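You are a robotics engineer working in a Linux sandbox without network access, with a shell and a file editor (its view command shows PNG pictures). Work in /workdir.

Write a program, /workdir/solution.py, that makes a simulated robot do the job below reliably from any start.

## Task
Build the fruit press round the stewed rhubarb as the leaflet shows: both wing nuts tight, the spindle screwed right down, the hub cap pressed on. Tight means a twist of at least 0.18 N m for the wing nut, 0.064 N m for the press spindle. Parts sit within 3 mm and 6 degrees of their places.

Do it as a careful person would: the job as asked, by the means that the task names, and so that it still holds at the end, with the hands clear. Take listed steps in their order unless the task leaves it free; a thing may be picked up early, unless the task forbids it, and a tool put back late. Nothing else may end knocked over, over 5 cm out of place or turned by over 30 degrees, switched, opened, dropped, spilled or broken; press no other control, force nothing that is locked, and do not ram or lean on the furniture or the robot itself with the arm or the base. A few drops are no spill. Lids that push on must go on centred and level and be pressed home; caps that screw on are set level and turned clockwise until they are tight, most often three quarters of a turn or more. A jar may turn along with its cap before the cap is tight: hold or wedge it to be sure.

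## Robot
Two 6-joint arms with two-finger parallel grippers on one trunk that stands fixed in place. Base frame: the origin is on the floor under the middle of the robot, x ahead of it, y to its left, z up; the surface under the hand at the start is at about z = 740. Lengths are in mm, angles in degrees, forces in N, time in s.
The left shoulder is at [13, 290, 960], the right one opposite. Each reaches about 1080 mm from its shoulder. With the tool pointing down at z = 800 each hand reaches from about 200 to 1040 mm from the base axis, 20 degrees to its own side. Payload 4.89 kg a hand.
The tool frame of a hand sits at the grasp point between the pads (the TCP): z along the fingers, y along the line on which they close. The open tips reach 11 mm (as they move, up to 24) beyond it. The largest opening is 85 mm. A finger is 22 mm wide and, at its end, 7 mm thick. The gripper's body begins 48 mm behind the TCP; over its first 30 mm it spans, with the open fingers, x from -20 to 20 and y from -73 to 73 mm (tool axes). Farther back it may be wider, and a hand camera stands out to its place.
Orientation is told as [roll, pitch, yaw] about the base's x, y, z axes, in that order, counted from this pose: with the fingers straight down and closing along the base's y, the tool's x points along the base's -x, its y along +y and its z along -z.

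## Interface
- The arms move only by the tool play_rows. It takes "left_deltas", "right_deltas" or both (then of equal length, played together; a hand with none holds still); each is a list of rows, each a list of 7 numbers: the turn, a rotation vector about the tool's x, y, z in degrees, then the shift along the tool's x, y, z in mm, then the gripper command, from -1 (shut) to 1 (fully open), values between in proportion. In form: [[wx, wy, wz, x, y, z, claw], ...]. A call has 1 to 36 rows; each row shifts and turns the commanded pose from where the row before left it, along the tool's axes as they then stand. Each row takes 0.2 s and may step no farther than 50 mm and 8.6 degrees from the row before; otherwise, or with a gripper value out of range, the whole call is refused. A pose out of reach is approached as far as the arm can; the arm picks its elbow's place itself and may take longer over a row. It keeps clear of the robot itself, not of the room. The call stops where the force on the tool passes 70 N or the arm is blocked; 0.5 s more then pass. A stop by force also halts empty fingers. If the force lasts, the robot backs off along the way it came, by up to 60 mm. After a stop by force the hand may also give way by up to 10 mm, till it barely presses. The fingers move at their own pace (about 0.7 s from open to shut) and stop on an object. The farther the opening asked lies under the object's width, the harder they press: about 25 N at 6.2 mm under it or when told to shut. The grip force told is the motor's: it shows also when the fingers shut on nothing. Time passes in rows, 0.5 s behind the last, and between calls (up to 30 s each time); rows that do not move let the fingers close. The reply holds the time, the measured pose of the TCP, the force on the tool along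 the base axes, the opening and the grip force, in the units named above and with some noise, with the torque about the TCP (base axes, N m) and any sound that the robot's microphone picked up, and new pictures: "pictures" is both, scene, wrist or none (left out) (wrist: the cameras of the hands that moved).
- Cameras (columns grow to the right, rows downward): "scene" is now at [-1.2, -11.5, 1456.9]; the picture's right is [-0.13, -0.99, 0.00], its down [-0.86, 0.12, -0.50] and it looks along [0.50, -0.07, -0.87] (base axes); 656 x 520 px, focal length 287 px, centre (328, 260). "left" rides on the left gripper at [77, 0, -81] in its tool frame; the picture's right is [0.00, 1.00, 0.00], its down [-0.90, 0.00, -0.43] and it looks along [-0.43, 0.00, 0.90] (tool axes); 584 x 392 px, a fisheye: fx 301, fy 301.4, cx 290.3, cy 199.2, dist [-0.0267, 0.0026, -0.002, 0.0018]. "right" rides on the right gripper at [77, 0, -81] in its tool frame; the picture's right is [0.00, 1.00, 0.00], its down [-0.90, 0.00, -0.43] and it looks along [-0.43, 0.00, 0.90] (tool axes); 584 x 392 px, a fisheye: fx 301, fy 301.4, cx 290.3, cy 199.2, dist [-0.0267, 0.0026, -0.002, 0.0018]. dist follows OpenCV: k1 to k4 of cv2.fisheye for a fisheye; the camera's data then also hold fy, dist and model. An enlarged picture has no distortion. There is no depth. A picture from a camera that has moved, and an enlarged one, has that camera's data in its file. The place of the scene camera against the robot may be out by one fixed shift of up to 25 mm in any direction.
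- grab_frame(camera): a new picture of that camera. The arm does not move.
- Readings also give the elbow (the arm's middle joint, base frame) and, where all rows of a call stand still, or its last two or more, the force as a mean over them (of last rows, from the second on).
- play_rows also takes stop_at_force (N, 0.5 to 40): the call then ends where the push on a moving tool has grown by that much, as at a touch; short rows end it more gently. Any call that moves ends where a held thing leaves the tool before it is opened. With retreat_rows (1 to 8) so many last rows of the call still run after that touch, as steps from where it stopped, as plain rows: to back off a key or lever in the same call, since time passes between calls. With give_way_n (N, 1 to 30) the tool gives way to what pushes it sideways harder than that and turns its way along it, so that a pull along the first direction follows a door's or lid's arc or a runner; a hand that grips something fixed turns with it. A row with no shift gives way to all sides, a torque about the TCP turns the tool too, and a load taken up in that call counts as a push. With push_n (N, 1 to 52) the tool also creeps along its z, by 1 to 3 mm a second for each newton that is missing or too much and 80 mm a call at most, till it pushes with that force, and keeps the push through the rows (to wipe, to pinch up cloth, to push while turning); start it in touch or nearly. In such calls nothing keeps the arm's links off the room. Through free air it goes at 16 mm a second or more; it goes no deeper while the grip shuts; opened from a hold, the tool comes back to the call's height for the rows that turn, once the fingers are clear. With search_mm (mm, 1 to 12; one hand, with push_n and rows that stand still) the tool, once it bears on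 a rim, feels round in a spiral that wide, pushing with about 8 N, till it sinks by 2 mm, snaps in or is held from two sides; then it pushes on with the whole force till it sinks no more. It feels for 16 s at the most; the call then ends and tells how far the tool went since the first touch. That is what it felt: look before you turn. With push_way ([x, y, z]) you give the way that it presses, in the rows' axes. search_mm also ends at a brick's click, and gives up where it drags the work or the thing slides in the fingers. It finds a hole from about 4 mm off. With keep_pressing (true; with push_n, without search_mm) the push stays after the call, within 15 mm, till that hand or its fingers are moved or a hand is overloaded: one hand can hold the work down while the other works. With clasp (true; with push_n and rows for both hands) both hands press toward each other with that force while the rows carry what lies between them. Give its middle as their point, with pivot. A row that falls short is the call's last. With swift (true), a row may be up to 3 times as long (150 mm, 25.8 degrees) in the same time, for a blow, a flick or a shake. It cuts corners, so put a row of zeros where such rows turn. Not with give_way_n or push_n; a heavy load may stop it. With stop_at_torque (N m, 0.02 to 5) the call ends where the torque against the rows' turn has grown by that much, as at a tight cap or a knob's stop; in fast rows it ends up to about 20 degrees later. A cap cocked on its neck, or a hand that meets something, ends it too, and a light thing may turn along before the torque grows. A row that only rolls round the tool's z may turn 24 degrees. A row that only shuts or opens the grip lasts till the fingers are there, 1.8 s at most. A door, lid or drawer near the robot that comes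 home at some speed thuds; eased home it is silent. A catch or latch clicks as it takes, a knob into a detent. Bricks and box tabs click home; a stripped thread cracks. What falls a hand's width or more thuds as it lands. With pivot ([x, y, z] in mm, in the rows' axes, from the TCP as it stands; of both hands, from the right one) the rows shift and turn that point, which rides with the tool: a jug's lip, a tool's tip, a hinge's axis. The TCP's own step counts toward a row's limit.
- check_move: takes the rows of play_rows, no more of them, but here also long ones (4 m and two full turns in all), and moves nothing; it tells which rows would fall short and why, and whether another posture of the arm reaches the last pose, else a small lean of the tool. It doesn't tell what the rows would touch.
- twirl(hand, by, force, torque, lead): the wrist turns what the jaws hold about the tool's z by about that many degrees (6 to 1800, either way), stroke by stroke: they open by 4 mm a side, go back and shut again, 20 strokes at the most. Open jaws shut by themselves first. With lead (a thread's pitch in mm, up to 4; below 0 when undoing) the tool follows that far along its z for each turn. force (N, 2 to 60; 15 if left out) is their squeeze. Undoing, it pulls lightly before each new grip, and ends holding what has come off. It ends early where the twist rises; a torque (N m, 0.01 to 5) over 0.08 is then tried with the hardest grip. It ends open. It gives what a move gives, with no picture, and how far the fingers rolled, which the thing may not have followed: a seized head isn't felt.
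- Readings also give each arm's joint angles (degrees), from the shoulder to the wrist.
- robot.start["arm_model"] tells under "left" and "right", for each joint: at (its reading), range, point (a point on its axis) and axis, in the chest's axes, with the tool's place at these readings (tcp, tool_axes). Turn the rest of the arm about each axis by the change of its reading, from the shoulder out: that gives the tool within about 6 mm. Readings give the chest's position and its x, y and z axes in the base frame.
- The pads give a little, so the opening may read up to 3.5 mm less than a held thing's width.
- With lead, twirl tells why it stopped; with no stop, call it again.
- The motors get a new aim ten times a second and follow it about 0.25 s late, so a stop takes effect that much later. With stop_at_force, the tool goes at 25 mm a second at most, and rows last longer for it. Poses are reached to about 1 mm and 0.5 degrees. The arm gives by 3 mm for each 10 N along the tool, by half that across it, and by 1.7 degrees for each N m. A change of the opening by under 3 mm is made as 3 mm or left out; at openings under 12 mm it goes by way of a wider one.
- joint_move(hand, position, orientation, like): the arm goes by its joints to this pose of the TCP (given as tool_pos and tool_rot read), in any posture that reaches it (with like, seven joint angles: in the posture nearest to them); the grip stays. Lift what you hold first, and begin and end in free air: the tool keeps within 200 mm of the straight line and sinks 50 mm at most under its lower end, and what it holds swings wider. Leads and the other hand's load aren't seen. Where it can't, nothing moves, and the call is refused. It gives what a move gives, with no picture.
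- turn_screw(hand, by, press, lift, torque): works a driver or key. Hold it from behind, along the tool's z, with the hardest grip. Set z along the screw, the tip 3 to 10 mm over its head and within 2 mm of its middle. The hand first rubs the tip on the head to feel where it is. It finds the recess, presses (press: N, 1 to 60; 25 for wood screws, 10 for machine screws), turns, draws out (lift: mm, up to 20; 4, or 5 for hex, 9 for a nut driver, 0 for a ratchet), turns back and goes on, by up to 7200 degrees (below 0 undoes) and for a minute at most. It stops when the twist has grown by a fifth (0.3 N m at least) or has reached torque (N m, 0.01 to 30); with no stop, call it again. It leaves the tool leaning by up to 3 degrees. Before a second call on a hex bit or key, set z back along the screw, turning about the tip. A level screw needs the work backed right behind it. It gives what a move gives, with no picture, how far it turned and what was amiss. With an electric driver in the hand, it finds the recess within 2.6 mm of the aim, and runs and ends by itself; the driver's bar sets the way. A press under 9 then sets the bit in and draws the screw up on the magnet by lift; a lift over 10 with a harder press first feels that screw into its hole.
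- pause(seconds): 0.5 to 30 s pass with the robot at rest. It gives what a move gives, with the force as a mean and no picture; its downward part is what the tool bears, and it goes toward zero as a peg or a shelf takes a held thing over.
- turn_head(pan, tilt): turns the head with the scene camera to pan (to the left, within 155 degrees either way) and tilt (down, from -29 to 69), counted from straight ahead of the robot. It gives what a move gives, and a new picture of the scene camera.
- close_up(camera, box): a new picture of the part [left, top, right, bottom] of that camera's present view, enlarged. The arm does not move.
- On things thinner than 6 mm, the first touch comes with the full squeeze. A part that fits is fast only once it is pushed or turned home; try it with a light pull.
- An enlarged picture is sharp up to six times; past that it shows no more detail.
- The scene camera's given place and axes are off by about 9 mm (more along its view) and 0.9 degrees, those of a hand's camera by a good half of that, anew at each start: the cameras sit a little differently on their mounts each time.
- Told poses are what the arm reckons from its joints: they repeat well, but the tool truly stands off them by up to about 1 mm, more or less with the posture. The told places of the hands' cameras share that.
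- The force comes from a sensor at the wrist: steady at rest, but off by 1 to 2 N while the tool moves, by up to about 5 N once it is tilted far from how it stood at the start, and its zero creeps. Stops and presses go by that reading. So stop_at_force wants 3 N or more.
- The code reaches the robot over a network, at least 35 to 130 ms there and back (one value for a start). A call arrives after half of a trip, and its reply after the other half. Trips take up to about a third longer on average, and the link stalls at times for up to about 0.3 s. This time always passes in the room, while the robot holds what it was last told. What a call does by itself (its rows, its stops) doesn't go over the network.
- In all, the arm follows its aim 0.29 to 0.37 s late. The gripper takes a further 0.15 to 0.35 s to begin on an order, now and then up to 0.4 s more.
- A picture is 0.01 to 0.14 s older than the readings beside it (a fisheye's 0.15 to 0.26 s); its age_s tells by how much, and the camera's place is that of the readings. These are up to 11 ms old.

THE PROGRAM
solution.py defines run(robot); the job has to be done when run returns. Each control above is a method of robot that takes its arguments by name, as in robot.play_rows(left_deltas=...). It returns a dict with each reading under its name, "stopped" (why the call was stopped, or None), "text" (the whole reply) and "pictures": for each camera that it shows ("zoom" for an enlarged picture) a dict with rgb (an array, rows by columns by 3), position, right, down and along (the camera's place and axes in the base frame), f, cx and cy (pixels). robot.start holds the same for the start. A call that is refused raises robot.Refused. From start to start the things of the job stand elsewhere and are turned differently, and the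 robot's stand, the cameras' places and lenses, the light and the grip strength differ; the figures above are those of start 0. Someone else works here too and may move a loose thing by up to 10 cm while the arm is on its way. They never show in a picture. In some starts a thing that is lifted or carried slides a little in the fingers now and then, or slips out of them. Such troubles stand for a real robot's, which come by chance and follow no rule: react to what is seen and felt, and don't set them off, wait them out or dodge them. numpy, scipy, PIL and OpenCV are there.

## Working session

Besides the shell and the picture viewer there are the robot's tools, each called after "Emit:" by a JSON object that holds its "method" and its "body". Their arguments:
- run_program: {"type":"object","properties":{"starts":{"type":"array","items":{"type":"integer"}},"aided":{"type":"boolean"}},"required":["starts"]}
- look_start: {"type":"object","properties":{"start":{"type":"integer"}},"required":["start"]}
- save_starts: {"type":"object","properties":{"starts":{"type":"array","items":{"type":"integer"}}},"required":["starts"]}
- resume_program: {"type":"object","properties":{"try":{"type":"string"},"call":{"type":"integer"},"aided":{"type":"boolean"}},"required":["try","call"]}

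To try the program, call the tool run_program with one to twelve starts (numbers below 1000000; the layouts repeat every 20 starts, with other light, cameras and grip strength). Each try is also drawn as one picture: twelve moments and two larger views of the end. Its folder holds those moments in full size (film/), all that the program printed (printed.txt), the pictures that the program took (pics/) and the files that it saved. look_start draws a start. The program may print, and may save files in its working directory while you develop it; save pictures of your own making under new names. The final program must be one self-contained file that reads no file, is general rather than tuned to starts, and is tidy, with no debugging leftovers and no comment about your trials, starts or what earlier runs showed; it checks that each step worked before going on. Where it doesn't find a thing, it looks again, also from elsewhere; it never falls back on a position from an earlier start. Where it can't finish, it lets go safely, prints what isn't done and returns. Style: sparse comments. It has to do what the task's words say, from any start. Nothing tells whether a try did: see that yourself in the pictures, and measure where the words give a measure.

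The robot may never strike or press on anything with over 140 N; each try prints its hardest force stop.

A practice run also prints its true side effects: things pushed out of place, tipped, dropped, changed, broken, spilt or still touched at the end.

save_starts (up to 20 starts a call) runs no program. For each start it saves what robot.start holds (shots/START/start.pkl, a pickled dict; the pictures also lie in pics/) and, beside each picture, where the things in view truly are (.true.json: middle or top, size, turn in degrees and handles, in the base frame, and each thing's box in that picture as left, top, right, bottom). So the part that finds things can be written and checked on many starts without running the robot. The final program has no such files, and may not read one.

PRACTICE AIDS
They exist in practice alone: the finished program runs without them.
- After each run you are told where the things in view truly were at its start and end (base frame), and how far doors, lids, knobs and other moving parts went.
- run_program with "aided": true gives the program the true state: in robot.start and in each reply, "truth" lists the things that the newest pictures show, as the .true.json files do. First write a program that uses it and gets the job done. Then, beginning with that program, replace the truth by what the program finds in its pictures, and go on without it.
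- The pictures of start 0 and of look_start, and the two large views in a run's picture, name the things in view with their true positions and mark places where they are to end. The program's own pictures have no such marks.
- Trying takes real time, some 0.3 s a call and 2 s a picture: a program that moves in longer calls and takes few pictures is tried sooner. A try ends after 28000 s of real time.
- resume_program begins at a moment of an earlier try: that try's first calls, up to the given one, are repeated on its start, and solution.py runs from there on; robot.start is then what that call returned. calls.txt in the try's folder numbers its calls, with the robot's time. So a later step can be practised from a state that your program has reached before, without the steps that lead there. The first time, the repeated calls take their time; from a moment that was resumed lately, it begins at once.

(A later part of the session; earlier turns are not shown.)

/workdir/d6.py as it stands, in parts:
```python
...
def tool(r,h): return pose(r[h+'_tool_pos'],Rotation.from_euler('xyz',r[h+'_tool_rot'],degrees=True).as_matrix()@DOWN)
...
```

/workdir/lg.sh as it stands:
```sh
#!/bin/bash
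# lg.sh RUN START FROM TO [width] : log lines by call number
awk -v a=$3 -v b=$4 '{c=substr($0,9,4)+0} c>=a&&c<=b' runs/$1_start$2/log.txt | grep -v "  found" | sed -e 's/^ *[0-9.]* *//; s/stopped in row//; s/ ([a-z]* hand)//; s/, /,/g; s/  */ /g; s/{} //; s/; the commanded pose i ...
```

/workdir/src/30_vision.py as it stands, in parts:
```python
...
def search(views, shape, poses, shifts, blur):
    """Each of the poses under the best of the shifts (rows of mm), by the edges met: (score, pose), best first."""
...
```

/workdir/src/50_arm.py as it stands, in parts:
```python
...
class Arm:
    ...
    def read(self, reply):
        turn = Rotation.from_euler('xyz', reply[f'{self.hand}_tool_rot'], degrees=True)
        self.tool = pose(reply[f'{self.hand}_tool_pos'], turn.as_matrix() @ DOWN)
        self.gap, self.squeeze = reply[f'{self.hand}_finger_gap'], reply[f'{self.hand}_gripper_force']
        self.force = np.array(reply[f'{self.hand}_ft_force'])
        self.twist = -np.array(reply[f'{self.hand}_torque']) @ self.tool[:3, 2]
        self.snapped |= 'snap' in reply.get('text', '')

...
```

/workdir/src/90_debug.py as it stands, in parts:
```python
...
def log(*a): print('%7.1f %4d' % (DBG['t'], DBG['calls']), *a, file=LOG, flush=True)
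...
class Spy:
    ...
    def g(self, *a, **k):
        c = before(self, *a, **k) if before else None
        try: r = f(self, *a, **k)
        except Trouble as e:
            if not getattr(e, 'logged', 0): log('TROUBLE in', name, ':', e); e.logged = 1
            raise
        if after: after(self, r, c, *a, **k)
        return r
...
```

```bash
cd /workdir && ./lg.sh 021 155 454 461 190 | sed -E 's/ T \[[^]]*\]//'; ./lg.sh 021 155 502 509 190 | sed -E 's/ T \[[^]]*\]//' | tail -7; grep -B7 "fingers missed" runs/021_start149/log.txt | head -17 | cut -c8-190 | sed -E 's/ T \[[^]]*\]//'; python3 t_nuts.py 021 2>&1 | cut -c1-330
```

```text
454 last look 0.95 [ 422.3 -258.4 757.1] tilt 89.9 yaw -90.6 moved 0.6 1.2
455 . r 3 [402.9,-259.0,793.1] [0.1,-0.1,-0.4] F [0.5,-0.1,1.2] gap 49.2 0.0 
456 . r 7 {force: 3.5} [403.2,-258.4,770.0] [0.0,-0.1,-0.4] F [0.7,0.1,1.6] gap 49.2 0.0 STOP 7: the force on the tool changed by as much as was asked; the commanded pose 
457 . r 3 [403.1,-258.3,771.1] [0.1,-0.1,-0.4] F [-0.1,0.0,1.0] gap 49.2 0.1 
458 . r 1 [403.1,-258.3,772.1] [-0.4,-0.1,-0.9] F [-0.2,0.1,1.2] gap 44.4 0.0 
459 . r 1 [403.0,-258.2,771.6] [-0.4,-0.1,-0.9] F [-0.6,0.1,0.7] gap 41.2 2.7 
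460 . r 1 [403.0,-258.2,771.6] [-0.4,-0.1,-0.9] F [0.0,0.0,1.3] gap 49.6 0.0 
461 . r 4 [403.1,-258.3,796.3] [-0.4,-0.1,-0.9] F [-0.1,-0.3,1.1] gap 49.6 0.0 
461 TROUBLE in pick : the fingers missed the wing nut
461 - recover right
505 . r 3 [416.1,-285.3,771.8] [0.0,0.0,-2.9] F [-0.1,-0.2,0.9] gap 49.2 0.0 
506 . r 1 [416.1,-285.3,771.8] [0.0,0.0,-2.9] F [0.1,-0.2,1.2] gap 44.4 0.1 
507 . r 1 [416.1,-285.3,771.8] [0.1,0.0,-2.9] F [-0.2,0.2,1.2] gap 41.2 2.0 
508 . r 1 [416.1,-285.3,771.8] [0.1,0.0,-2.9] F [-0.1,-0.1,1.0] gap 49.6 0.1 
509 . r 4 [416.0,-285.2,796.4] [0.1,0.0,-2.9] F [-0.1,0.0,0.8] gap 49.6 0.0 
509 TROUBLE in pick : the fingers missed the wing nut
509 - recover right
  449 last look 0.95 [ 369.8 -405.   748.7] tilt 0.0 yaw -89.9 moved 0.5 0.5
  450      . r 3 {} [369.2, -405.1, 797.6] [-0.2, 0.0, 0.0] F [0.9, 0.1, 0.6] gap 48.8 0.0  
  451      . r 5 {'stop_at_force': 3.5} [369.8, -405.4, 780.7] [0.3, 0.0, 0.5] F [1.4, -0.3, 0.5] gap 48.8 0.0  
  452      . r 1 {} [369.8, -405.4, 780.7] [0.3, 0.0, 0.0] F [0.6, -0.2, 0.8] gap 44.9 0.1  
  453      . r 1 {} [369.8, -405.5, 780.7] [0.3, 0.0, 0.0] F [1.1, -0.6, 1.0] gap 42.1 4.7  
  454      . r 1 {} [369.8, -405.4, 780.7] [0.3, 0.0, 0.0] F [1.2, 0.2, 0.9] gap 50.4 0.1  
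  455      . r 4 {} [369.5, -405.3, 805.0] [0.3, 0.0, 0.0] F [1.1, 0.3, -0.2] gap 50.4 0.0  
  455 TROUBLE in pick : the fingers missed the wing nut

  465 last look 0.96 [ 369.9 -405.2  748.7] tilt 0.0 yaw -89.9 moved 0.2 0.2
  466      . r 3 {} [365.3, -404.7, 798.1] [-0.2, 0.4, 0.3] F [1.2, 0.2, 0.5] gap 49.2 0.1  
  467      . r 5 {'stop_at_force': 3.5} [366.3, -405.6, 779.2] [0.3, -0.2, -0.2] F [1.2, 0.0, 0.9] gap 49.2 0.1  
  468      . r 1 {} [366.3, -405.5, 779.2] [0.3, -0.2, -0.2] F [1.0, 0.5, 0.7] gap 44.4 0.0  
  469      . r 1 {} [366.3, -405.5, 779.3] [0.3, -0.2, -0.2] F [1.0, 0.2, 0.9] gap 42.1 3.9  
  470      . r 1 {} [366.3, -405.5, 779.2] [0.3, -0.2, -0.2] F [1.1, 0.1, 1.1] gap 50.4 0.0  
  471      . r 4 {} [366.4, -405.0, 804.7] [0.3, -0.1, -0.2] F [1.2, -0.2, -0.1] gap 50.4 0.1  
  471 TROUBLE in pick : the fingers missed the wing nut
140 
141 
     # (t91 r17) P17./l0/d1.3/a0 low g41.2/37.0 (t1 r-0 m6) P17./l0/d8/a0 low g42.0/36.0 
     # (t123 r-1) P17./l0/d2/a-2 !fingers missed the (t123 r0) P17./l0/d3/a-4 low g42.0/36.1 (t89 r19 m3) P17./l0/d1.3/a0 low g41.2/36.9 (t1 r-1 m6) P17./l0/d8/a0 low g42.0/36.7
143 
     # (t91 r-18) P17./l0/d1.3/a0 low g41.3/31.3 (t0 r0 m5) P17./l0/d8/a0 low g41.9/32.4 
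     # (t90 r-17) P17./l0/d1.3/a0 low g40.3/30.0 (t1 r0 m5) P17./l0/d8/a0 low g41.9/32.6
145 
     # (t90 r-17) P17./l0/d1.3/a0 low g41.1/29.3 (t0 r0 m5) P17./l0/d8/a0 low g42.0/28.9 
     # (t91 r-18) P17./l0/d1.3/a0 !held thing left th (t90 r18) P17./l0/d1.3/a0 low g41.1/28.9 (t1 r1 m6) P17./l0/d8/a0 low g42.0/29.4
146 
     # (t92 r18) P17./l0/d1.3/a0 low g41.2/27.3 (t2 r-0 m7) P17./l0/d8/a0 low g42.0/27.2 
     # (t90 r-1) P17./l0/d6/a0 P9./l0/d6/a0 P17./l0/d6/a0 low g16.8/27.8 (t90 r17 m4) P17./l0/d1.3/a0 low g40.8/27.1 (t2 r2 m6) P17./l0/d8/a0 low g42.0/27.1
147 
     # (t90 r18) P17./l0/d1.3/a0 low g41.1/30.7 (t1 r-1 m6) P17./l0/d8/a0 low g42.0/30.9 
     # (t90 r-1) P17./l0/d6/a0 P9./l12/d5/a-2 P17./l0/d6/a0 low g17.2/31.7 (t90 r-17 m5) P17./l0/d1.3/a0 !held thing left th (t125 r-1 LOST) (t90 r-18) P17./l0/d1.3/a0 low g41.1/30.7 (t0 r0 m5) P17./l0/d8/a0 low g42.0/31.1
149 
     # (t1 r-1) P17./l0/d8/a0 !fingers missed the (t1 r-0) P17./l0/d8/a4 !fingers missed the (t0 r-0) NUDGE (t1 r1) P17./l0/d8/a0 !fingers missed the (t1 r-1) P17./l0/d8/a4 !fingers missed the (t1 r-0) NUDGE (t1 r-1) P17./l0/d8/a0 !fingers missed the (t1 r-1) P17./l0/d8/a4 !fingers missed the (t1 r-0) NUDGE (t0 r0) P17./l0/d8/a0
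     # (t90 r1) P17./l0/d6/a0 P9./l0/d6/a0 P17./l0/d6/a0 low g16.3/21.8 (t89 r17 m2) P17./l0/d1.3/a0 !fingers missed the (t89 r17) P17./l0/d1.3/a-4 !fingers missed the (t89 r17) NUDGE (t91 r17) P17./l0/d1.3/a0 P9./l0/d6/a0 P17./l0/d1.3/a0 low g17.7/22.1 (t90 r18 m1) P17./l0/d1.3/a0 !fingers missed the (t90 r17) P17./l0/d1.3/a4 !
150 
     # (t91 r-18) P17./l0/d1.3/a0 low g41.2/34.8 (t1 r1 m6) P17./l0/d8/a0 low g41.9/35.4 
     # (t90 r18) NUDGE (t89 r17) P17./l0/d1.3/a0 low g40.9/35.1 (t2 r-1 m7) P17./l0/d8/a0 low g41.9/35.3
154 
     # (t90 r17) P17./l0/d1.3/a0 low g41.0/31.8 (t1 r1 m6) P17./l0/d8/a0 low g42.1/31.7 
     # (t126 r0) NUDGE (t123 r0) P17./l0/d2/a0 low g42.1/32.0 (t90 r19 m3) P17./l0/d1.3/a0 low g41.0/31.7 (t2 r1 m6) P17./l0/d8/a0 low g42.1/32.0
155 
     # (t90 r17) P17./l0/d1.3/a2 !fingers missed the (t90 r18) P17./l0/d1.3/a-2 !fingers missed the (t90 r18) NUDGE (t90 r18) P17./l0/d1.3/a0 !fingers missed the (t90 r18) P17./l0/d1.3/a-4 !fingers missed the (t90 r18) NUDGE (t90 r17) P17./l0/d1.3/a2 !fingers missed the (t90 r18) P17./l0/d1.3/a-2 !fingers missed the (t90 r18) NU
     # (t90 r18) NUDGE (t89 r19) P17./l0/d1.3/a0 !fingers missed the (t90 r19) P17./l0/d1.3/a4 !fingers missed the (t90 r19) NUD
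157 
     # (t91 r-18) P17./l0/d1.3/a0 P9./l0/d6/a2 P17./l0/d1.3/a0 low g17.2/39.3 (t90 r-17 m2) P17./l0/d1.3/a0 low g41.2/37.9 (t0 r-1 m4) P17./l0/d8/a0 low g42.0/37.0 
     # (t90 r17) P17./l0/d1.3/a0 !held thing left th (t123 r1) P17./l0/d2/a0 low g42.0/37.3 (t89 r18 m3) P17./l0/d1.3/a0 low g40.8/36.9 (t0 r-0 m5) P17./l0/d8/a0 low g42.0/37.8
158 
     # (t89 r17) P17./l0/d1.3/a0 low g41.2/38.4 (t1 r-1 m4) P17./l0/d8/a0 low g42.0/40.7 
     # (t89 r19) P17./l0/d1.3/a0 !held thing left th (t140 r-16) P8./l0/d4/a0 low g19.9/41.9 (t124 r-1 m13) P17./l0/d2/a0 low g42.0/40.1 (t89 r18 m3) P17./l0/d1.3/a0 low g41.2/41.4 (t1 r1 m6) P17./l0/d8/a0 low g42.0/40.3
```

```bash
cd /workdir && awk '/=== STEP 14/{p=1} p' runs/021_start155/log.txt | grep -v -E "^ *[0-9.]+ +[0-9]+ +\. |found |- (pick|put)" | cut -c8-150 | head -48
```

```text
 1081 === STEP 14 spindle wall 2518 cpu 365
 1089 inspect spindle 0.71 [ 543.8 -148.6  763.5] tilt 90.1 yaw 166.5 moved 3.0 0.8 miss 189.8 -188.2 90.1 roll -0
 1089 plan right pinch [ 0.  0. 58.] facing 12 lean -12 depth 7 aside 0 spindle [558.2 -88.8 780.3] tilt 168.0 yaw 76.5
 1093 last look 0.80 [ 544.1 -148.8  764. ] tilt 90.1 yaw 167.0 moved 0.3 0.5
 1098 hold 0.77 shift [-0.1 -0.2  0.4] turn [ 0.1 -0.2  0.5] gap 29.5
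 1102 hold 0.84 shift [ 0.1 -0.1  0.4] turn [0.  0.8 0.1] gap 29.5
 1102 - lower right
 1113 inspect spindle 0.89 [ 538.3 -189.6  748.6] tilt 0.5 yaw -0.3 moved 1.2 0.5 miss 233.3 -155.7 0.5 roll -0
 1113 plan right pinch [ 0.  0. 58.] facing 23 lean 0 depth 7 aside 0 spindle [ 538.4 -189.2  823.6] tilt 180.0 yaw 74.7
 1116 last look 0.95 [ 538.4 -189.2  748.9] tilt 0.1 yaw -0.3 moved 0.1 0.1
 1121 TROUBLE in pick : stopped in row 7 (right hand): the held thing left the tool; the commanded pose is now the measured one
 1121 - recover right
 1134 inspect spindle 0.95 [ 538.9 -190.4  748.6] tilt 0.2 yaw 0.0 moved 45.2 0.3 miss 234.4 -155.6 0.2 roll 0
 1134 plan right pinch [ 0.  0. 58.] facing 1 lean 0 depth 7 aside 0 spindle [ 538.9 -190.3  823.6] tilt 180.0 yaw 105.0
 1138 last look 0.98 [ 539.  -190.5  748.9] tilt 0.1 yaw 0.0 moved 0.2 0.1
 1143 hold 0.76 shift [-0.2 -0.3 -0.1] turn [ 0.4  0.5 -0. ] gap 30.0
 1148 hold 0.81 shift [-0.  -0.2  0. ] turn [ 0.6 -0.1 -0. ] gap 30.0
 1148 - lower right
 1151 - start_thread right
 1153 TROUBLE in start_thread : the spindle did not catch its thread
 1153 - recover right
 1159 hold 0.79 shift [-0.1  0.   0.1] turn [0.1 0.6 0. ] gap 30.0
 1159 - lower right
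 1164 TROUBLE in lower : the spindle does not go down
 1164 - set_down right
 1173 inspect spindle 0.84 [ 539.5 -188.9  782.6] tilt 0.1 yaw -74.9 moved 0.8 0.2 miss 233.7 -121.7 0.1 roll 0
 1188 - follow_base [389.3  -9.8 748.9] tilt 0.0 yaw -90.0 moved 0.0 0.0
 1194 inspect spindle 0.89 [ 539.4 -188.8  782.4] tilt 0.1 yaw -74.9 moved 0.3 0.1 miss 233.5 -121.9 0.1 roll 0
 1194 plan right pinch [ 0.  0. 58.] facing 6 lean 0 depth 7 aside 0 spindle [ 539.3 -188.7  857.1] tilt 179.9 yaw 105.1
 1198 last look 0.86 [ 539.2 -189.3  782.4] tilt 0.0 yaw -74.9 moved 0.6 0.1
 1203 hold 0.81 shift [-0.1 -0.3  0.2] turn [0.  0.7 0. ] gap 30.0
 1208 hold 0.81 shift [-0.  -0.1 -0.2] turn [ 0.1 -0.1 -0. ] gap 30.0
 1208 - lower right
 1215 TROUBLE in lower : the spindle does not go down
 1215 - recover right
 1220 hold 0.41 shift [ 0.1 -0.3  0.4] turn [ 0.4 -0.2 -0. ] gap 29.2
 1220 - lower right
 1225 TROUBLE in lower : the spindle does not go down
 1225 - set_down right
 1234 inspect spindle 0.83 [ 539. -187.  783.] tilt 0.3 yaw 149.8 moved 13.8 0.4 miss 232.2 -121.3 0.3 roll 0
 1249 - follow_base [389.3  -9.8 748.9] tilt 0.0 yaw -90.0 moved 0.0 0.0
 1255 inspect spindle 0.88 [ 538.6 -187.1  783. ] tilt 0.1 yaw 149.8 moved 0.4 0.2 miss 231.8 -121.3 0.1 roll 0
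 1255 plan right pinch [ 0.  0. 58.] facing 16 lean 0 depth 7 aside 0 spindle [ 538.7 -187.1  857.7] tilt 179.9 yaw 119.8
 1258 last look 0.85 [ 538.9 -187.4  783. ] tilt 0.1 yaw 149.8 moved 0.4 0.1
 1263 hold 0.81 shift [-0.1 -0.1  0.7] turn [-0.3  0.8  0. ] gap 30.0
 1267 hold 0.75 shift [-0.2 -0.2 -0.4] turn [ 0.1  0.2 -0. ] gap 30.0
 1267 - lower right
 1270 - start_thread right
```

```bash
cd /workdir && for s in 145 147 157 158; do echo == $s; grep -B8 "TROUBLE.*left the tool" runs/021_start$s/log.txt | grep -v -E "\- (put|lower)" | sed -E 's/ T \[[^]]*\]//; s/ F \[[^]]*\]//; s/STOP.*row ([0-9]+).*/STOP \1/' | cut -c1-125 | head -9; done; grep -c "left the tool.*" runs/021_*/log.txt | tr '\n' ' '; grep -h "TROUBLE" runs/021_start1{41,43,45,46,47,50,54,57,58}/log.txt | cut -c14-100 | sort | uniq -c
```

```text
== 145
  129.2   68      . l 3 {} [450.2, 229.5, 802.6] [-0.4, -0.2, -19.3] gap 11.2 0.1  
  131.1   69      . l 6 {'stop_at_force': 3.5} [450.2, 229.7, 781.4] [0.1, -0.1, -19.8] gap 11.2 0.1  
  132.4   70      . l 1 {} [450.3, 229.6, 781.3] [0.0, 0.0, -19.6] gap 3.5 26.0  
  134.1   71      . l 5 {} [450.1, 230.0, 806.2] [0.0, -0.2, -19.8] gap 3.5 25.9  
  134.1   72 hold 0.68 shift [ 0.4 -0.1  2.3] turn [-0.1 -0.   0.7] gap 3.5
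  136.5   74      . l 18 {} [449.9, 229.2, 972.7] [-0.2, -0.3, -19.8] gap 0.0 22.5 STOP 4
  137.4   75      . l 1 {} [449.9, 229.1, 972.8] [-0.2, -0.2, -19.8] gap 0.0 22.9  
  137.4   75 TROUBLE in put : stopped in row 4 (left hand): the held thing left the tool; the commanded pose is now the measu
--
== 147
 1081.6  652      . r 1 {} [420.6, -374.7, 771.2] [0.0, 0.2, 25.9] gap 45.1 0.1  
 1083.1  653      . r 1 {} [420.6, -374.7, 771.7] [0.0, 0.2, 26.0] gap 41.1 30.2  
 1084.0  654      . r 1 {} [420.6, -374.8, 772.0] [0.0, 0.2, 26.0] gap 41.1 30.8  
 1085.7  655      . r 5 {} [420.2, -374.7, 796.8] [0.0, 0.2, 26.0] gap 41.1 30.6  
 1085.7  656 hold 0.93 shift [-0.1 -0.2 -0.4] turn [ 0.3 -0.  -0.3] gap 41.1
 1090.5  658      . r 20 {} [419.1, -373.2, 823.8] [12.9, 57.2, -53.1] gap 7.7 1.9 STOP 17
 1091.4  659      . r 1 {} [419.1, -373.3, 823.9] [13.0, 57.2, -53.0] gap 0.0 25.4  
 1091.4  659 TROUBLE in put : stopped in row 17 (right hand): the held thing left the tool; the commanded pose is now the mea
== 157
 1054.5  655      . r 1 {} [501.6, -337.9, 771.9] [0.2, 0.0, 14.1] gap 45.2 0.1  
 1056.0  656      . r 1 {} [501.6, -337.8, 772.2] [0.4, 0.0, 14.2] gap 40.8 37.5  
 1057.4  657      . r 1 {} [501.6, -337.7, 772.3] [0.1, 0.1, 13.9] gap 40.8 37.9  
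 1059.1  658      . r 5 {} [502.0, -338.3, 796.9] [0.0, 0.1, 13.9] gap 40.8 38.0  
 1059.1  659 hold 0.97 shift [ 0.1 -0.1  0.3] turn [0.4 0.2 0.2] gap 40.8
 1063.2  661      . r 23 {} [514.5, -370.3, 811.0] [23.9, 36.3, -50.8] gap 24.4 1.2 STOP 15
 1064.0  662      . r 1 {} [514.4, -370.0, 811.1] [23.9, 36.3, -50.7] gap 0.0 30.8  
 1064.0  662 TROUBLE in put : stopped in row 15 (right hand): the held thing left the tool; the commanded pose is now the mea
--
== 158
  330.3  195      . r 3 {} [414.6, -183.0, 797.8] [0.1, 0.3, 7.1] gap 27.6 0.0  
  332.2  196      . r 6 {'stop_at_force': 3.5} [413.6, -183.1, 777.7] [0.0, -0.1, 7.6] gap 27.6 0.0  
  333.5  197      . r 1 {} [413.7, -183.0, 777.8] [-0.5, -0.1, 7.6] gap 19.9 41.8  
  335.2  198      . r 5 {} [413.5, -183.4, 802.3] [-0.5, 0.0, 7.6] gap 19.9 41.8  
  335.2  199 hold 0.82 shift [0.  0.1 0.5] turn [ 0.1  0.7 -0.2] gap 19.9
  337.6  201      . r 12 {} [414.2, -180.0, 963.3] [-0.4, 0.0, 7.7] gap 0.0 33.6 STOP 6
  338.5  202      . r 1 {} [414.3, -179.9, 963.4] [-0.3, 0.1, 7.7] gap 0.0 33.1  
  338.5  202 TROUBLE in put : stopped in row 6 (right hand): the held thing left the tool; the commanded pose is now the meas
--
runs/021_start140/log.txt:0 runs/021_start141/log.txt:1 runs/021_start143/log.txt:2 runs/021_start145/log.txt:4 runs/021_start146/log.txt:0 runs/021_start147/log.txt:2 runs/021_start149/log.txt:0 runs/021_start150/log.txt:0 runs/021_start154/log.txt:3 runs/021_start155/log.txt:4 runs/021_start157/log.txt:5 runs/021_start158/log.txt:4       1 TROUBLE in lower : the spindle does not go down
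      1 TROUBLE in pick : stopped in row 5 (left hand): the held thing left the tool; the comma
      2 TROUBLE in pick : stopped in row 5 (right hand): the held thing left the tool; the comm
      2 TROUBLE in pick : the fingers missed the washer
      1 TROUBLE in pick : the fingers missed the wing nut
      1 TROUBLE in pick : the pressure pad has moved
      1 TROUBLE in put : stopped in row 1 (right hand): the held thing left the tool; the comma
      1 TROUBLE in put : stopped in row 15 (right hand): the held thing left the tool; the comm
      1 TROUBLE in put : stopped in row 17 (right hand): the held thing left the tool; the comm
      1 TROUBLE in put : stopped in row 4 (left hand): the held thing left the tool; the comman
      1 TROUBLE in put : stopped in row 6 (right hand): the held thing left the tool; the comma
      1 TROUBLE in put : stopped in row 8 (right hand): the held thing left the tool; the comma
```

```bash
cd /workdir && for s in 141 143 145 147 150 154 157 158; do echo == $s; awk '/=== STEP/{s=$6" "$7} /left the tool/&&/ \. /{print s" |"$0} /TROUBLE/&&!/left the tool/{print s" |"$0}' runs/021_start$s/log.txt | sed -E 's/ T \[[^]]*\]//; s/ F \[[^]]*\]//; s/STOP.*row ([0-9]+).*/STOP \1/; s/  +/ /g' | cut -c1-125; done; echo; for d in runs/020_*[0-9]; do awk -v d=${d: -3} '/=== STEP/{s=$6" "$7} /left the tool/&&/ \. [lr] [0-9]+ \{\}/&&!/ [lr] 1 /{print d" "s" |"$0}' $d/log.txt | sed -E 's/ T \[[^]]*\]//; s/ F \[[^]]*\]//; s/STOP.*row ([0-9]+).*/STOP \1/; s/  +/ /g' | cut -c1-125; done
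```

```text
== 141
pressure pad | 425.7 254 TROUBLE in pick : the pressure pad has moved
wing nut | 822.8 506 . r 1 {} [501.9, -368.4, 772.0] [0.2, -0.1, 46.3] gap 41.2 37.3 STOP 1
wing nut | 1132.9 686 TROUBLE in pick : the fingers missed the wing nut
== 143
half-round board | 291.5 164 . l 5 {} [707.3, 317.0, 812.8] [0.3, 0.0, 71.5] gap 0.0 23.5 STOP 5
== 145
juice pan | 136.5 74 . l 18 {} [449.9, 229.2, 972.7] [-0.2, -0.3, -19.8] gap 0.0 22.5 STOP 4
wing nut | 1060.3 646 . r 15 {} [432.2, -421.5, 802.8] [0.4, 32.4, -76.5] gap 4.0 1.8 STOP 8
== 147
wing nut | 1090.5 658 . r 20 {} [419.1, -373.2, 823.8] [12.9, 57.2, -53.1] gap 7.7 1.9 STOP 17
== 150
== 154
washer wall | 755.4 448 . r 14 {} [555.6, -490.6, 820.1] [-0.3, 0.1, -90.1] gap 0.0 26.5 STOP 1
washer wall | 787.8 473 TROUBLE in pick : the fingers missed the washer
washer wall | 806.4 487 . r 1 {} [561.9, -490.5, 775.9] [-0.4, 0.0, -90.3] gap 0.0 23.6 STOP 1
washer wall | 810.4 490 TROUBLE in pick : the fingers missed the washer
== 157
wing nut | 753.0 473 . r 1 {} [661.6, -375.9, 771.9] [0.0, -0.2, -156.5] gap 41.2 38.9 STOP 1
wing nut | 1063.2 661 . r 23 {} [514.5, -370.3, 811.0] [23.9, 36.3, -50.8] gap 24.4 1.2 STOP 15
spindle wall | 1511.1 928 . r 7 {} [640.4, -239.0, 862.1] [-0.2, -0.2, -149.8] gap 10.0 38.8 STOP 5
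spindle wall | 1545.4 945 TROUBLE in lower : the spindle does not go down
== 158
pressing block | 337.6 201 . r 12 {} [414.2, -180.0, 963.3] [-0.4, 0.0, 7.7] gap 0.0 33.6 STOP 6
wing nut | 1108.5 662 . r 5 {} [521.5, -405.7, 796.5] [0.1, 0.1, 59.6] gap 29.5 1.5 STOP 5

126 half-round board | 292.0 169 . l 36 {} [584.8, 395.4, 974.8] [-0.2, 0.6, -179.9] gap 0.0 33.2 STOP 5
126 half-round board | 326.9 195 . l 19 {} [590.9, 390.3, 974.9] [0.1, 0.2, 2.4] gap 0.0 33.2 STOP 5
126 wing nut | 1316.9 795 . r 36 {} [520.3, -189.0, 933.0] [0.2, -0.2, 27.3] gap 18.9 2.1 STOP 24
128 cross beam | 647.8 369 . r 6 {} [441.5, -10.3, 973.6] [0.5, 0.7, -89.9] gap 0.0 15.9 STOP 6
129 half-round board | 296.2 167 . l 19 {} [502.0, 110.2, 905.1] [0.2, 0.1, -21.1] gap 0.0 24.5 STOP 8
133 half-round board | 284.4 167 . l 15 {} [530.6, 133.8, 904.8] [-0.2, -0.2, 66.5] gap 0.0 23.4 STOP 9
133 spindle wall | 1489.3 884 . r 19 {} [533.4, -218.5, 895.1] [0.0, -11.7, 63.1] gap 0.0 22.7 STOP 4
134 spindle wall | 1607.8 906 . r 7 {} [540.3, -290.4, 869.5] [0.2, 0.0, -0.1] gap 0.0 25.5 STOP 7
135 juice pan | 139.8 71 . l 5 {} [330.9, 304.8, 807.0] [0.2, 0.0, 3.2] gap 0.0 27.7 STOP 5
135 cross beam | 753.1 418 . r 5 {} [390.4, -15.2, 969.0] [0.6, 12.8, -90.3] gap 0.0 28.0 STOP 5
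137 wing nut | 888.5 521 . r 35 {} [657.3, -381.6, 832.5] [-0.5, -2.6, 135.9] gap 3.6 2.0 STOP 4
137 wing nut | 1772.2 1022 . r 14 {} [539.4, -404.3, 813.4] [-4.1, 14.3, -91.0] gap 4.8 1.9 STOP 5
```

```bash
cd /workdir && cat > t_pop.py <<'EOF'
import re,glob,sys
rows=[]
for d in sorted(sum([glob.glob('runs/%s_start*/log.txt'%r) for r in sys.argv[1:]],[])):
    L=open(d).read().split('\n')
    for i,l in enumerate(L):
        if 'last look' in l and ' tilt ' in l and 'wing nut' in ''.join([x for x in L[max(0,i-8):i] if 'plan' in x]) and 80<float(re.search(r'tilt ([\d.]+)',l)[1])<100:
            seq=L[i+1:i+22]; z=lambda x: float(re.search(r'\} \[[^,]*,[^,]*, ([\d.]+)\]',x)[1]); g=lambda x: re.search(r'gap ([\d.]+) ([\d.]+)',x).groups()
            if 'STOP' not in seq[1]: continue
            k=[j for j in range(3,9) if ' r 1 {}' in seq[j]][-1]
            if not 39<float(g(seq[k])[0])<43: continue
            end=[x for x in seq[k:] if 'TROUBLE' in x or "'stop_at_force': 4}" in x]
            Fz=float(re.search(r'F \[[^,]*,[^,]*, (-?[\d.]+)',seq[k])[1])-float(re.search(r'F \[[^,]*,[^,]*, (-?[\d.]+)',seq[0])[1])
            rows.append((z(seq[k])-z(seq[1]),d[-11:-8],z(seq[k]),g(seq[k]),Fz,'POP' if 'TROUBLE' in end[0] else 'g'+g(end[0])[0] if '020' not in d else ''))
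print(' | '.join('%.1f %s %.1f %s/%s F%.0f %s'%(r[0],r[1],r[2],r[3][0],r[3][1][:2],r[4],r[5]) for r in sorted(rows)))
EOF
python3 t_pop.py 020 021; ./lg.sh 021 154 440 500 150 | grep -v -E "\- (pick|put|rec)" | sed -E 's/ T \[[^]]*\]//' | cut -c1-135 | sed -n '1,12p;22,50p'
```

```text
1.3 145 771.6 41.1/28 F-1 POP | 1.3 158 771.1 41.2/39 F0 g41.2 | 1.4 123 771.8 41.2/35 F0  | 1.5 150 762.6 41.2/34 F-0 g40.9 | 1.6 120 771.8 41.2/29 F-0  | 1.6 134 771.8 40.9/30 F0  | 1.6 154 771.8 41.0/32 F-1 g41.0 | 1.6 123 772.1 41.2/35 F-0  | 1.6 127 771.9 41.2/36 F-0  | 1.6 146 772.0 41.2/27 F0 g41.2 | 1.7 145 771.9 41.1/28 F0 g41.1 | 1.7 145 771.9 41.1/28 F-0 g41.1 | 1.7 157 771.9 41.2/37 F0 g41.2 | 1.7 147 772.0 41.1/30 F-1 POP | 1.8 143 771.5 41.3/32 F0 g41.3 | 1.8 143 771.7 40.8/31 F0 g40.3 | 1.8 147 772.1 41.1/30 F0 g41.1 | 1.9 133 771.9 41.2/27 F-0  | 1.9 134 772.4 41.2/29 F2  | 1.9 137 772.3 41.2/38 F0  | 1.9 137 772.4 41.2/39 F0  | 1.9 141 772.0 41.2/37 F-0 g41.2 | 1.9 158 771.4 41.2/41 F-1 g41.2 | 2.0 138 772.2 40.7/38 F0  | 2.0 150 772.0 41.2/34 F-1 g41.2 | 2.1 137 772.6 41.2/38 F1 POP | 2.1 137 773.0 40.8/38 F1 POP | 2.1 146 772.1 40.8/27 F1 g40.8 | 2.1 147 772.1 41.1/31 F0 g41.1 | 2.1 154 772.4 41.0/31 F3 g41.0 | 2.2 141 772.4 41.2/37 F2 g41.2 | 2.2 157 772.3 40.8/37 F3 POP | 2.2 126 772.2 41.2/37 F0  | 2.2 138 772.5 41.0/36 F0  | 2.3 138 772.4 41.0/37 F3  | 2.4 126 772.4 41.2/38 F0  | 2.5 137 773.0 41.2/38 F0  | 2.5 157 772.6 41.2/36 F2 g40.8 | 2.6 126 772.6 41.2/38 F3 
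440 last look 0.95 [ 555.9 -491.1 749.7] tilt 0.0 yaw -30.2 moved 0.6 0.0
441 . r 3 [556.1,-490.9,791.3] [0.3,0.0,-90.1] F [-0.2,0.6,0.2] gap 32.0 0.1 
442 . r 6 {force: 3.5} [556.5,-491.1,772.4] [0.2,0.0,-90.1] F [-0.2,1.0,0.1] gap 32.0 0.1 STOP 6: the force on the tool changed b
443 . r 3 [556.5,-491.1,773.5] [0.2,0.0,-90.1] F [0.0,1.3,0.5] gap 32.0 0.0 
444 . r 1 [556.5,-491.0,773.9] [-0.3,0.1,-90.1] F [-0.4,1.5,1.2] gap 23.0 32.6 
445 . r 5 [555.6,-490.8,798.4] [-0.3,0.1,-90.1] F [-0.6,0.9,-0.7] gap 23.0 33.0 
446 hold 0.94 shift [-0.1 0.1 -0.1] turn [ 0.1 0.1 -0. ] gap 23.0
448 . r 14 [555.6,-490.6,820.1] [-0.3,0.1,-90.1] F [-0.4,1.0,-0.2] gap 0.0 26.5 STOP 1: the held thing left the tool
449 . r 1 [555.6,-490.7,820.3] [-0.3,0.1,-90.1] F [-0.2,0.8,0.1] gap 0.0 26.5 
449 TROUBLE in put : 1: the held thing left the tool
450 . r 1 [555.6,-490.6,820.4] [-0.3,0.1,-90.1] F [0.1,1.1,-0.1] gap 32.0 0.0 
452 . r 9 [547.0,-524.9,868.9] [-0.1,25.7,-105.0] F [0.7,0.5,0.0] gap 85.3 0.0 
468 . r 3 [553.6,-491.6,791.1] [0.1,0.3,-90.1] F [-0.1,0.7,0.5] gap 31.7 0.1 
469 . r 6 {force: 3.5} [553.8,-491.6,772.7] [0.0,-0.2,-89.6] F [-0.3,0.9,0.6] gap 31.7 0.1 STOP 6: the force on the tool changed 
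470 . r 3 [554.0,-491.5,773.6] [-0.1,-0.2,-89.6] F [-0.5,0.5,0.6] gap 31.7 0.0 
471 . r 1 [553.2,-491.1,775.9] [-0.1,-0.1,-89.6] F [-2.6,2.1,6.3] gap 0.0 23.5 
472 . r 1 [553.1,-491.1,776.0] [-0.1,-0.1,-89.6] F [0.2,1.4,0.6] gap 32.0 0.0 
473 . r 4 [553.2,-491.2,798.5] [-0.1,-0.1,-89.6] F [-0.1,0.3,0.0] gap 32.0 0.1 
473 TROUBLE in pick : the fingers missed the washer
475 . r 9 [544.7,-524.3,822.0] [0.1,25.5,-104.7] F [0.5,0.5,0.2] gap 85.3 0.1 
478 . r 10 [553.2,-478.9,828.5] [0.2,-9.8,-89.8] F [-0.7,0.7,0.0] gap 85.3 0.0 
479 inspect washer 0.90 [ 562.4 -491.4 748.7] tilt 1.5 yaw -0.0 moved 8.9 1.5 miss 329.1 -171.0 1.5 roll -1
479 plan right pinch [0. 0. 1.5] facing 0 lean 0 depth 1.3 aside 0 washer [ 562.5 -491.3 774. ] tilt 180.0 yaw 90.0
481 . r 7 [562.9,-491.0,813.8] [0.1,-0.1,-89.8] F [-0.2,1.1,0.6] gap 31.3 0.1 
482 . r 5 [563.0,-491.2,793.7] [0.1,-0.1,-89.8] F [-0.4,0.9,0.5] gap 31.3 0.0 
483 last look 0.95 [ 562.6 -490.8 749.7] tilt 0.0 yaw 0.0 moved 0.6 0.0
484 . r 3 [562.1,-490.8,790.9] [0.1,-0.1,-89.8] F [-0.1,0.3,0.5] gap 31.3 0.1 
485 . r 6 {force: 3.5} [562.2,-490.7,772.6] [-0.3,0.0,-90.3] F [0.0,0.6,0.5] gap 31.3 0.1 STOP 6: the force on the tool changed by
486 . r 3 [562.4,-490.9,773.6] [-0.3,0.0,-90.3] F [0.2,0.7,0.6] gap 31.3 0.1 
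487 . r 1 [561.9,-490.5,775.9] [-0.4,0.0,-90.3] F [-0.4,0.4,0.2] gap 0.0 23.6 STOP 1: the held thing left the tool
488 . r 1 [561.9,-490.5,775.9] [-0.3,0.0,-90.3] F [-0.7,0.4,0.1] gap 0.0 24.5 
489 . r 1 [561.9,-490.5,775.9] [-0.3,0.0,-90.3] F [-0.1,0.7,-0.3] gap 32.0 0.0 
490 . r 4 [562.5,-490.4,800.7] [-0.3,0.0,-90.3] F [-0.1,1.0,0.2] gap 32.0 0.2 
490 TROUBLE in pick : the fingers missed the washer
492 . r 9 [553.6,-524.9,822.0] [-0.1,25.3,-105.0] F [0.6,-0.1,0.0] gap 85.3 0.0 
495 . r 10 [562.9,-479.0,829.1] [0.0,-9.4,-90.2] F [-0.3,0.7,0.0] gap 85.3 0.1 
496 inspect washer 0.91 [ 573.2 -491.1 748.9] tilt 1.3 yaw 0.0 moved 10.7 1.3 miss 334.6 -170.9 1.3 roll -0
496 - nudge right
498 . r 7 [568.7,-518.2,808.0] [0.1,0.0,-99.9] F [0.0,0.9,0.3] gap 11.9 0.0 
499 . r 3 [568.1,-516.7,801.7] [0.1,0.0,-99.9] F [-0.5,0.9,0.3] gap 11.9 0.0 
500 . r 7 {force: 3.5} [568.9,-517.2,776.5] [0.1,0.0,-99.9] F [-0.8,0.6,0.3] gap 11.9 0.1 
```

```bash
cd /workdir && grep -E "=== STEP 1[012]|inspect (washer|wing)|SURVEY|found wing" runs/021_start154/log.txt | cut -c9-100 | head -24; ./lg.sh 021 154 514 524 150 | sed -E 's/ T \[[^]]*\]//' | cut -c1-120; sed -n '478,481p' runs/021_start154/calls.txt | cut -c1-120; cat build.py
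```

```text
  37 SURVEY
  57   found wing nut [ 442.4 -415.   757.3] tilt 89 yaw 59
  57   found wing nut [ 381.2 -532.9  749.3] tilt 128 yaw 17
 375 === STEP 10 washer wall 1010 cpu 119
 382 inspect washer 0.99 [ 445.4 -280.6  757.3] tilt 2.7 yaw 0.0 moved 0.3 3.2 miss 275.4 -1
 406 inspect washer 0.98 [390.5  -9.8 919.4] tilt 1.0 yaw 14.7 moved 1.7 0.6 miss 0.9 -0.3 0
 406 === STEP 11 washer wall 1072 cpu 122
 413 inspect washer 0.91 [ 445.6 -340.9  756.8] tilt 1.2 yaw 0.0 moved 1.0 2.0 miss 141.4 -1
 436 inspect washer 0.95 [ 555.9 -491.8  748.6] tilt 1.5 yaw -30.2 moved 2.8 1.6 miss 326.0 
 463 inspect washer 0.95 [ 553.5 -492.1  748.8] tilt 1.5 yaw -0.0 moved 47.4 30.2 miss 325.1
 479 inspect washer 0.90 [ 562.4 -491.4  748.7] tilt 1.5 yaw -0.0 moved 8.9 1.5 miss 329.1 -
 496 inspect washer 0.91 [ 573.2 -491.1  748.9] tilt 1.3 yaw 0.0 moved 10.7 1.3 miss 334.6 -
 515 inspect washer 0.95 [ 573.4 -491.4  748.8] tilt 1.5 yaw 0.0 moved 30.7 1.5 miss 334.9 -
 540 inspect washer 1.00 [ 391.3 -210.7  918.9] tilt 0.9 yaw 30.0 moved 0.8 0.7 miss 0.6 -0.
 540 === STEP 12 wing nut wall 1291 cpu 137
 546 inspect wing nut 0.97 [ 432.7 -409.6  757.2] tilt 89.9 yaw 58.4 moved 0.6 1.8 miss 407.
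 572 inspect wing nut 0.89 [ 475.7 -455.3  749.3] tilt 0.8 yaw 29.8 moved 5.8 179.8 miss 452
 602 inspect wing nut 0.95 [390.8 -10.1 929.2] tilt 1.2 yaw -35.9 moved 0.3 1.4 miss 0.5 -1.
 720 inspect wing nut 0.92 [390.6 -11.3 922.2] tilt 3.2 yaw 58.8 moved 1.3 156.2 miss 0.2 -8
 726 inspect wing nut 0.99 [ 378.1 -525.9  754.4] tilt 125.9 yaw 17.9 moved 2.1 2.0 miss 323
 740 inspect wing nut 0.93 [ 373.2 -555.5  754.1] tilt 123.1 yaw 0.4 moved 2.5 17.7 miss 354
 766 inspect wing nut 0.92 [ 412.6 -482.1  757.5] tilt 90.1 yaw 149.2 moved 3.0 18.4 miss 26
 792 inspect wing nut 0.91 [ 415.3 -474.3  749.2] tilt 1.6 yaw -0.4 moved 5.7 179.5 miss 264
 821 inspect wing nut 0.96 [ 389.9 -210.6  928.6] tilt 1.9 yaw -64.4 moved 0.6 1.9 miss 0.6 
514 . r 11 [573.5,-478.1,828.5] [0.1,-9.5,-90.3] F [-0.8,0.6,-0.3] gap 85.3 0.0 
515 inspect washer 0.95 [ 573.4 -491.4 748.8] tilt 1.5 yaw 0.0 moved 30.7 1.5 miss 334.9 -171.0 1.5 roll 0
515 - pick right
515 plan right pinch [0. 0. 1.5] facing 0 lean 0 depth 1.3 aside 0 washer [ 573.4 -491.3 774. ] tilt 180.0 yaw 90.0
517 . r 7 [573.7,-491.0,814.2] [-0.1,0.1,-90.3] F [-0.5,0.8,-0.1] gap 31.7 0.0 
518 . r 5 [573.9,-490.9,794.3] [-0.1,0.1,-90.3] F [0.0,0.6,0.4] gap 31.7 0.1 
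519 last look 0.93 [ 573.4 -490.9 749.7] tilt 0.0 yaw 0.0 moved 0.4 0.0
520 . r 3 [572.7,-490.8,791.4] [-0.1,0.1,-89.8] F [-0.1,0.3,0.7] gap 31.7 0.0 
521 . r 6 {force: 3.5} [574.2,-490.8,772.5] [-0.1,0.1,-89.8] F [0.3,0.5,0.7] gap 31.7 0.0 STOP 6: the force on the tool 
522 . r 3 [574.2,-491.1,773.6] [-0.1,0.1,-89.8] F [0.0,0.2,0.0] gap 31.7 0.0 
523 . r 1 [574.2,-491.1,773.6] [0.4,0.0,-89.8] F [-0.1,0.6,0.7] gap 22.7 32.5 
524 . r 5 [573.7,-490.7,798.7] [0.4,0.0,-89.8] F [-0.8,0.6,0.1] gap 22.7 33.4 
478 794.1 s play_rows
479 794.2 s close_up
480 795.4 s check_move
481 797.5 s play_rows
"""python3 build.py [final] | [stop=N] [resume=runs/xxx/stateNN.pkl] [extra=file.py]"""
import sys,glob,base64,pickle
a=dict(x.split('=') for x in sys.argv[1:] if '=' in x)
files=sorted(glob.glob('/workdir/src/[0-8]*.py'))
s=''.join(open(f).read() for f in files)
if 'final' not in sys.argv:
    s+=open('/workdir/src/90_debug.py').read()
    if 'stop' in a: s+='STOP_AT = %s\n'%a['stop']
    if 'noviews' in sys.argv: s+='SAVE_VIEWS = False\n'
    if 'resume' in a:
        raw=open(a['resume'],'rb').read(); s+='RESUME = %r\n'%base64.b64encode(raw); print('resume at call',pickle.loads(raw)['calls'])
    if 'extra' in a: s+=open(a['extra']).read()
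open('/workdir/solution.py','w').write(s); print(len(s.split('\n')),'lines')
```

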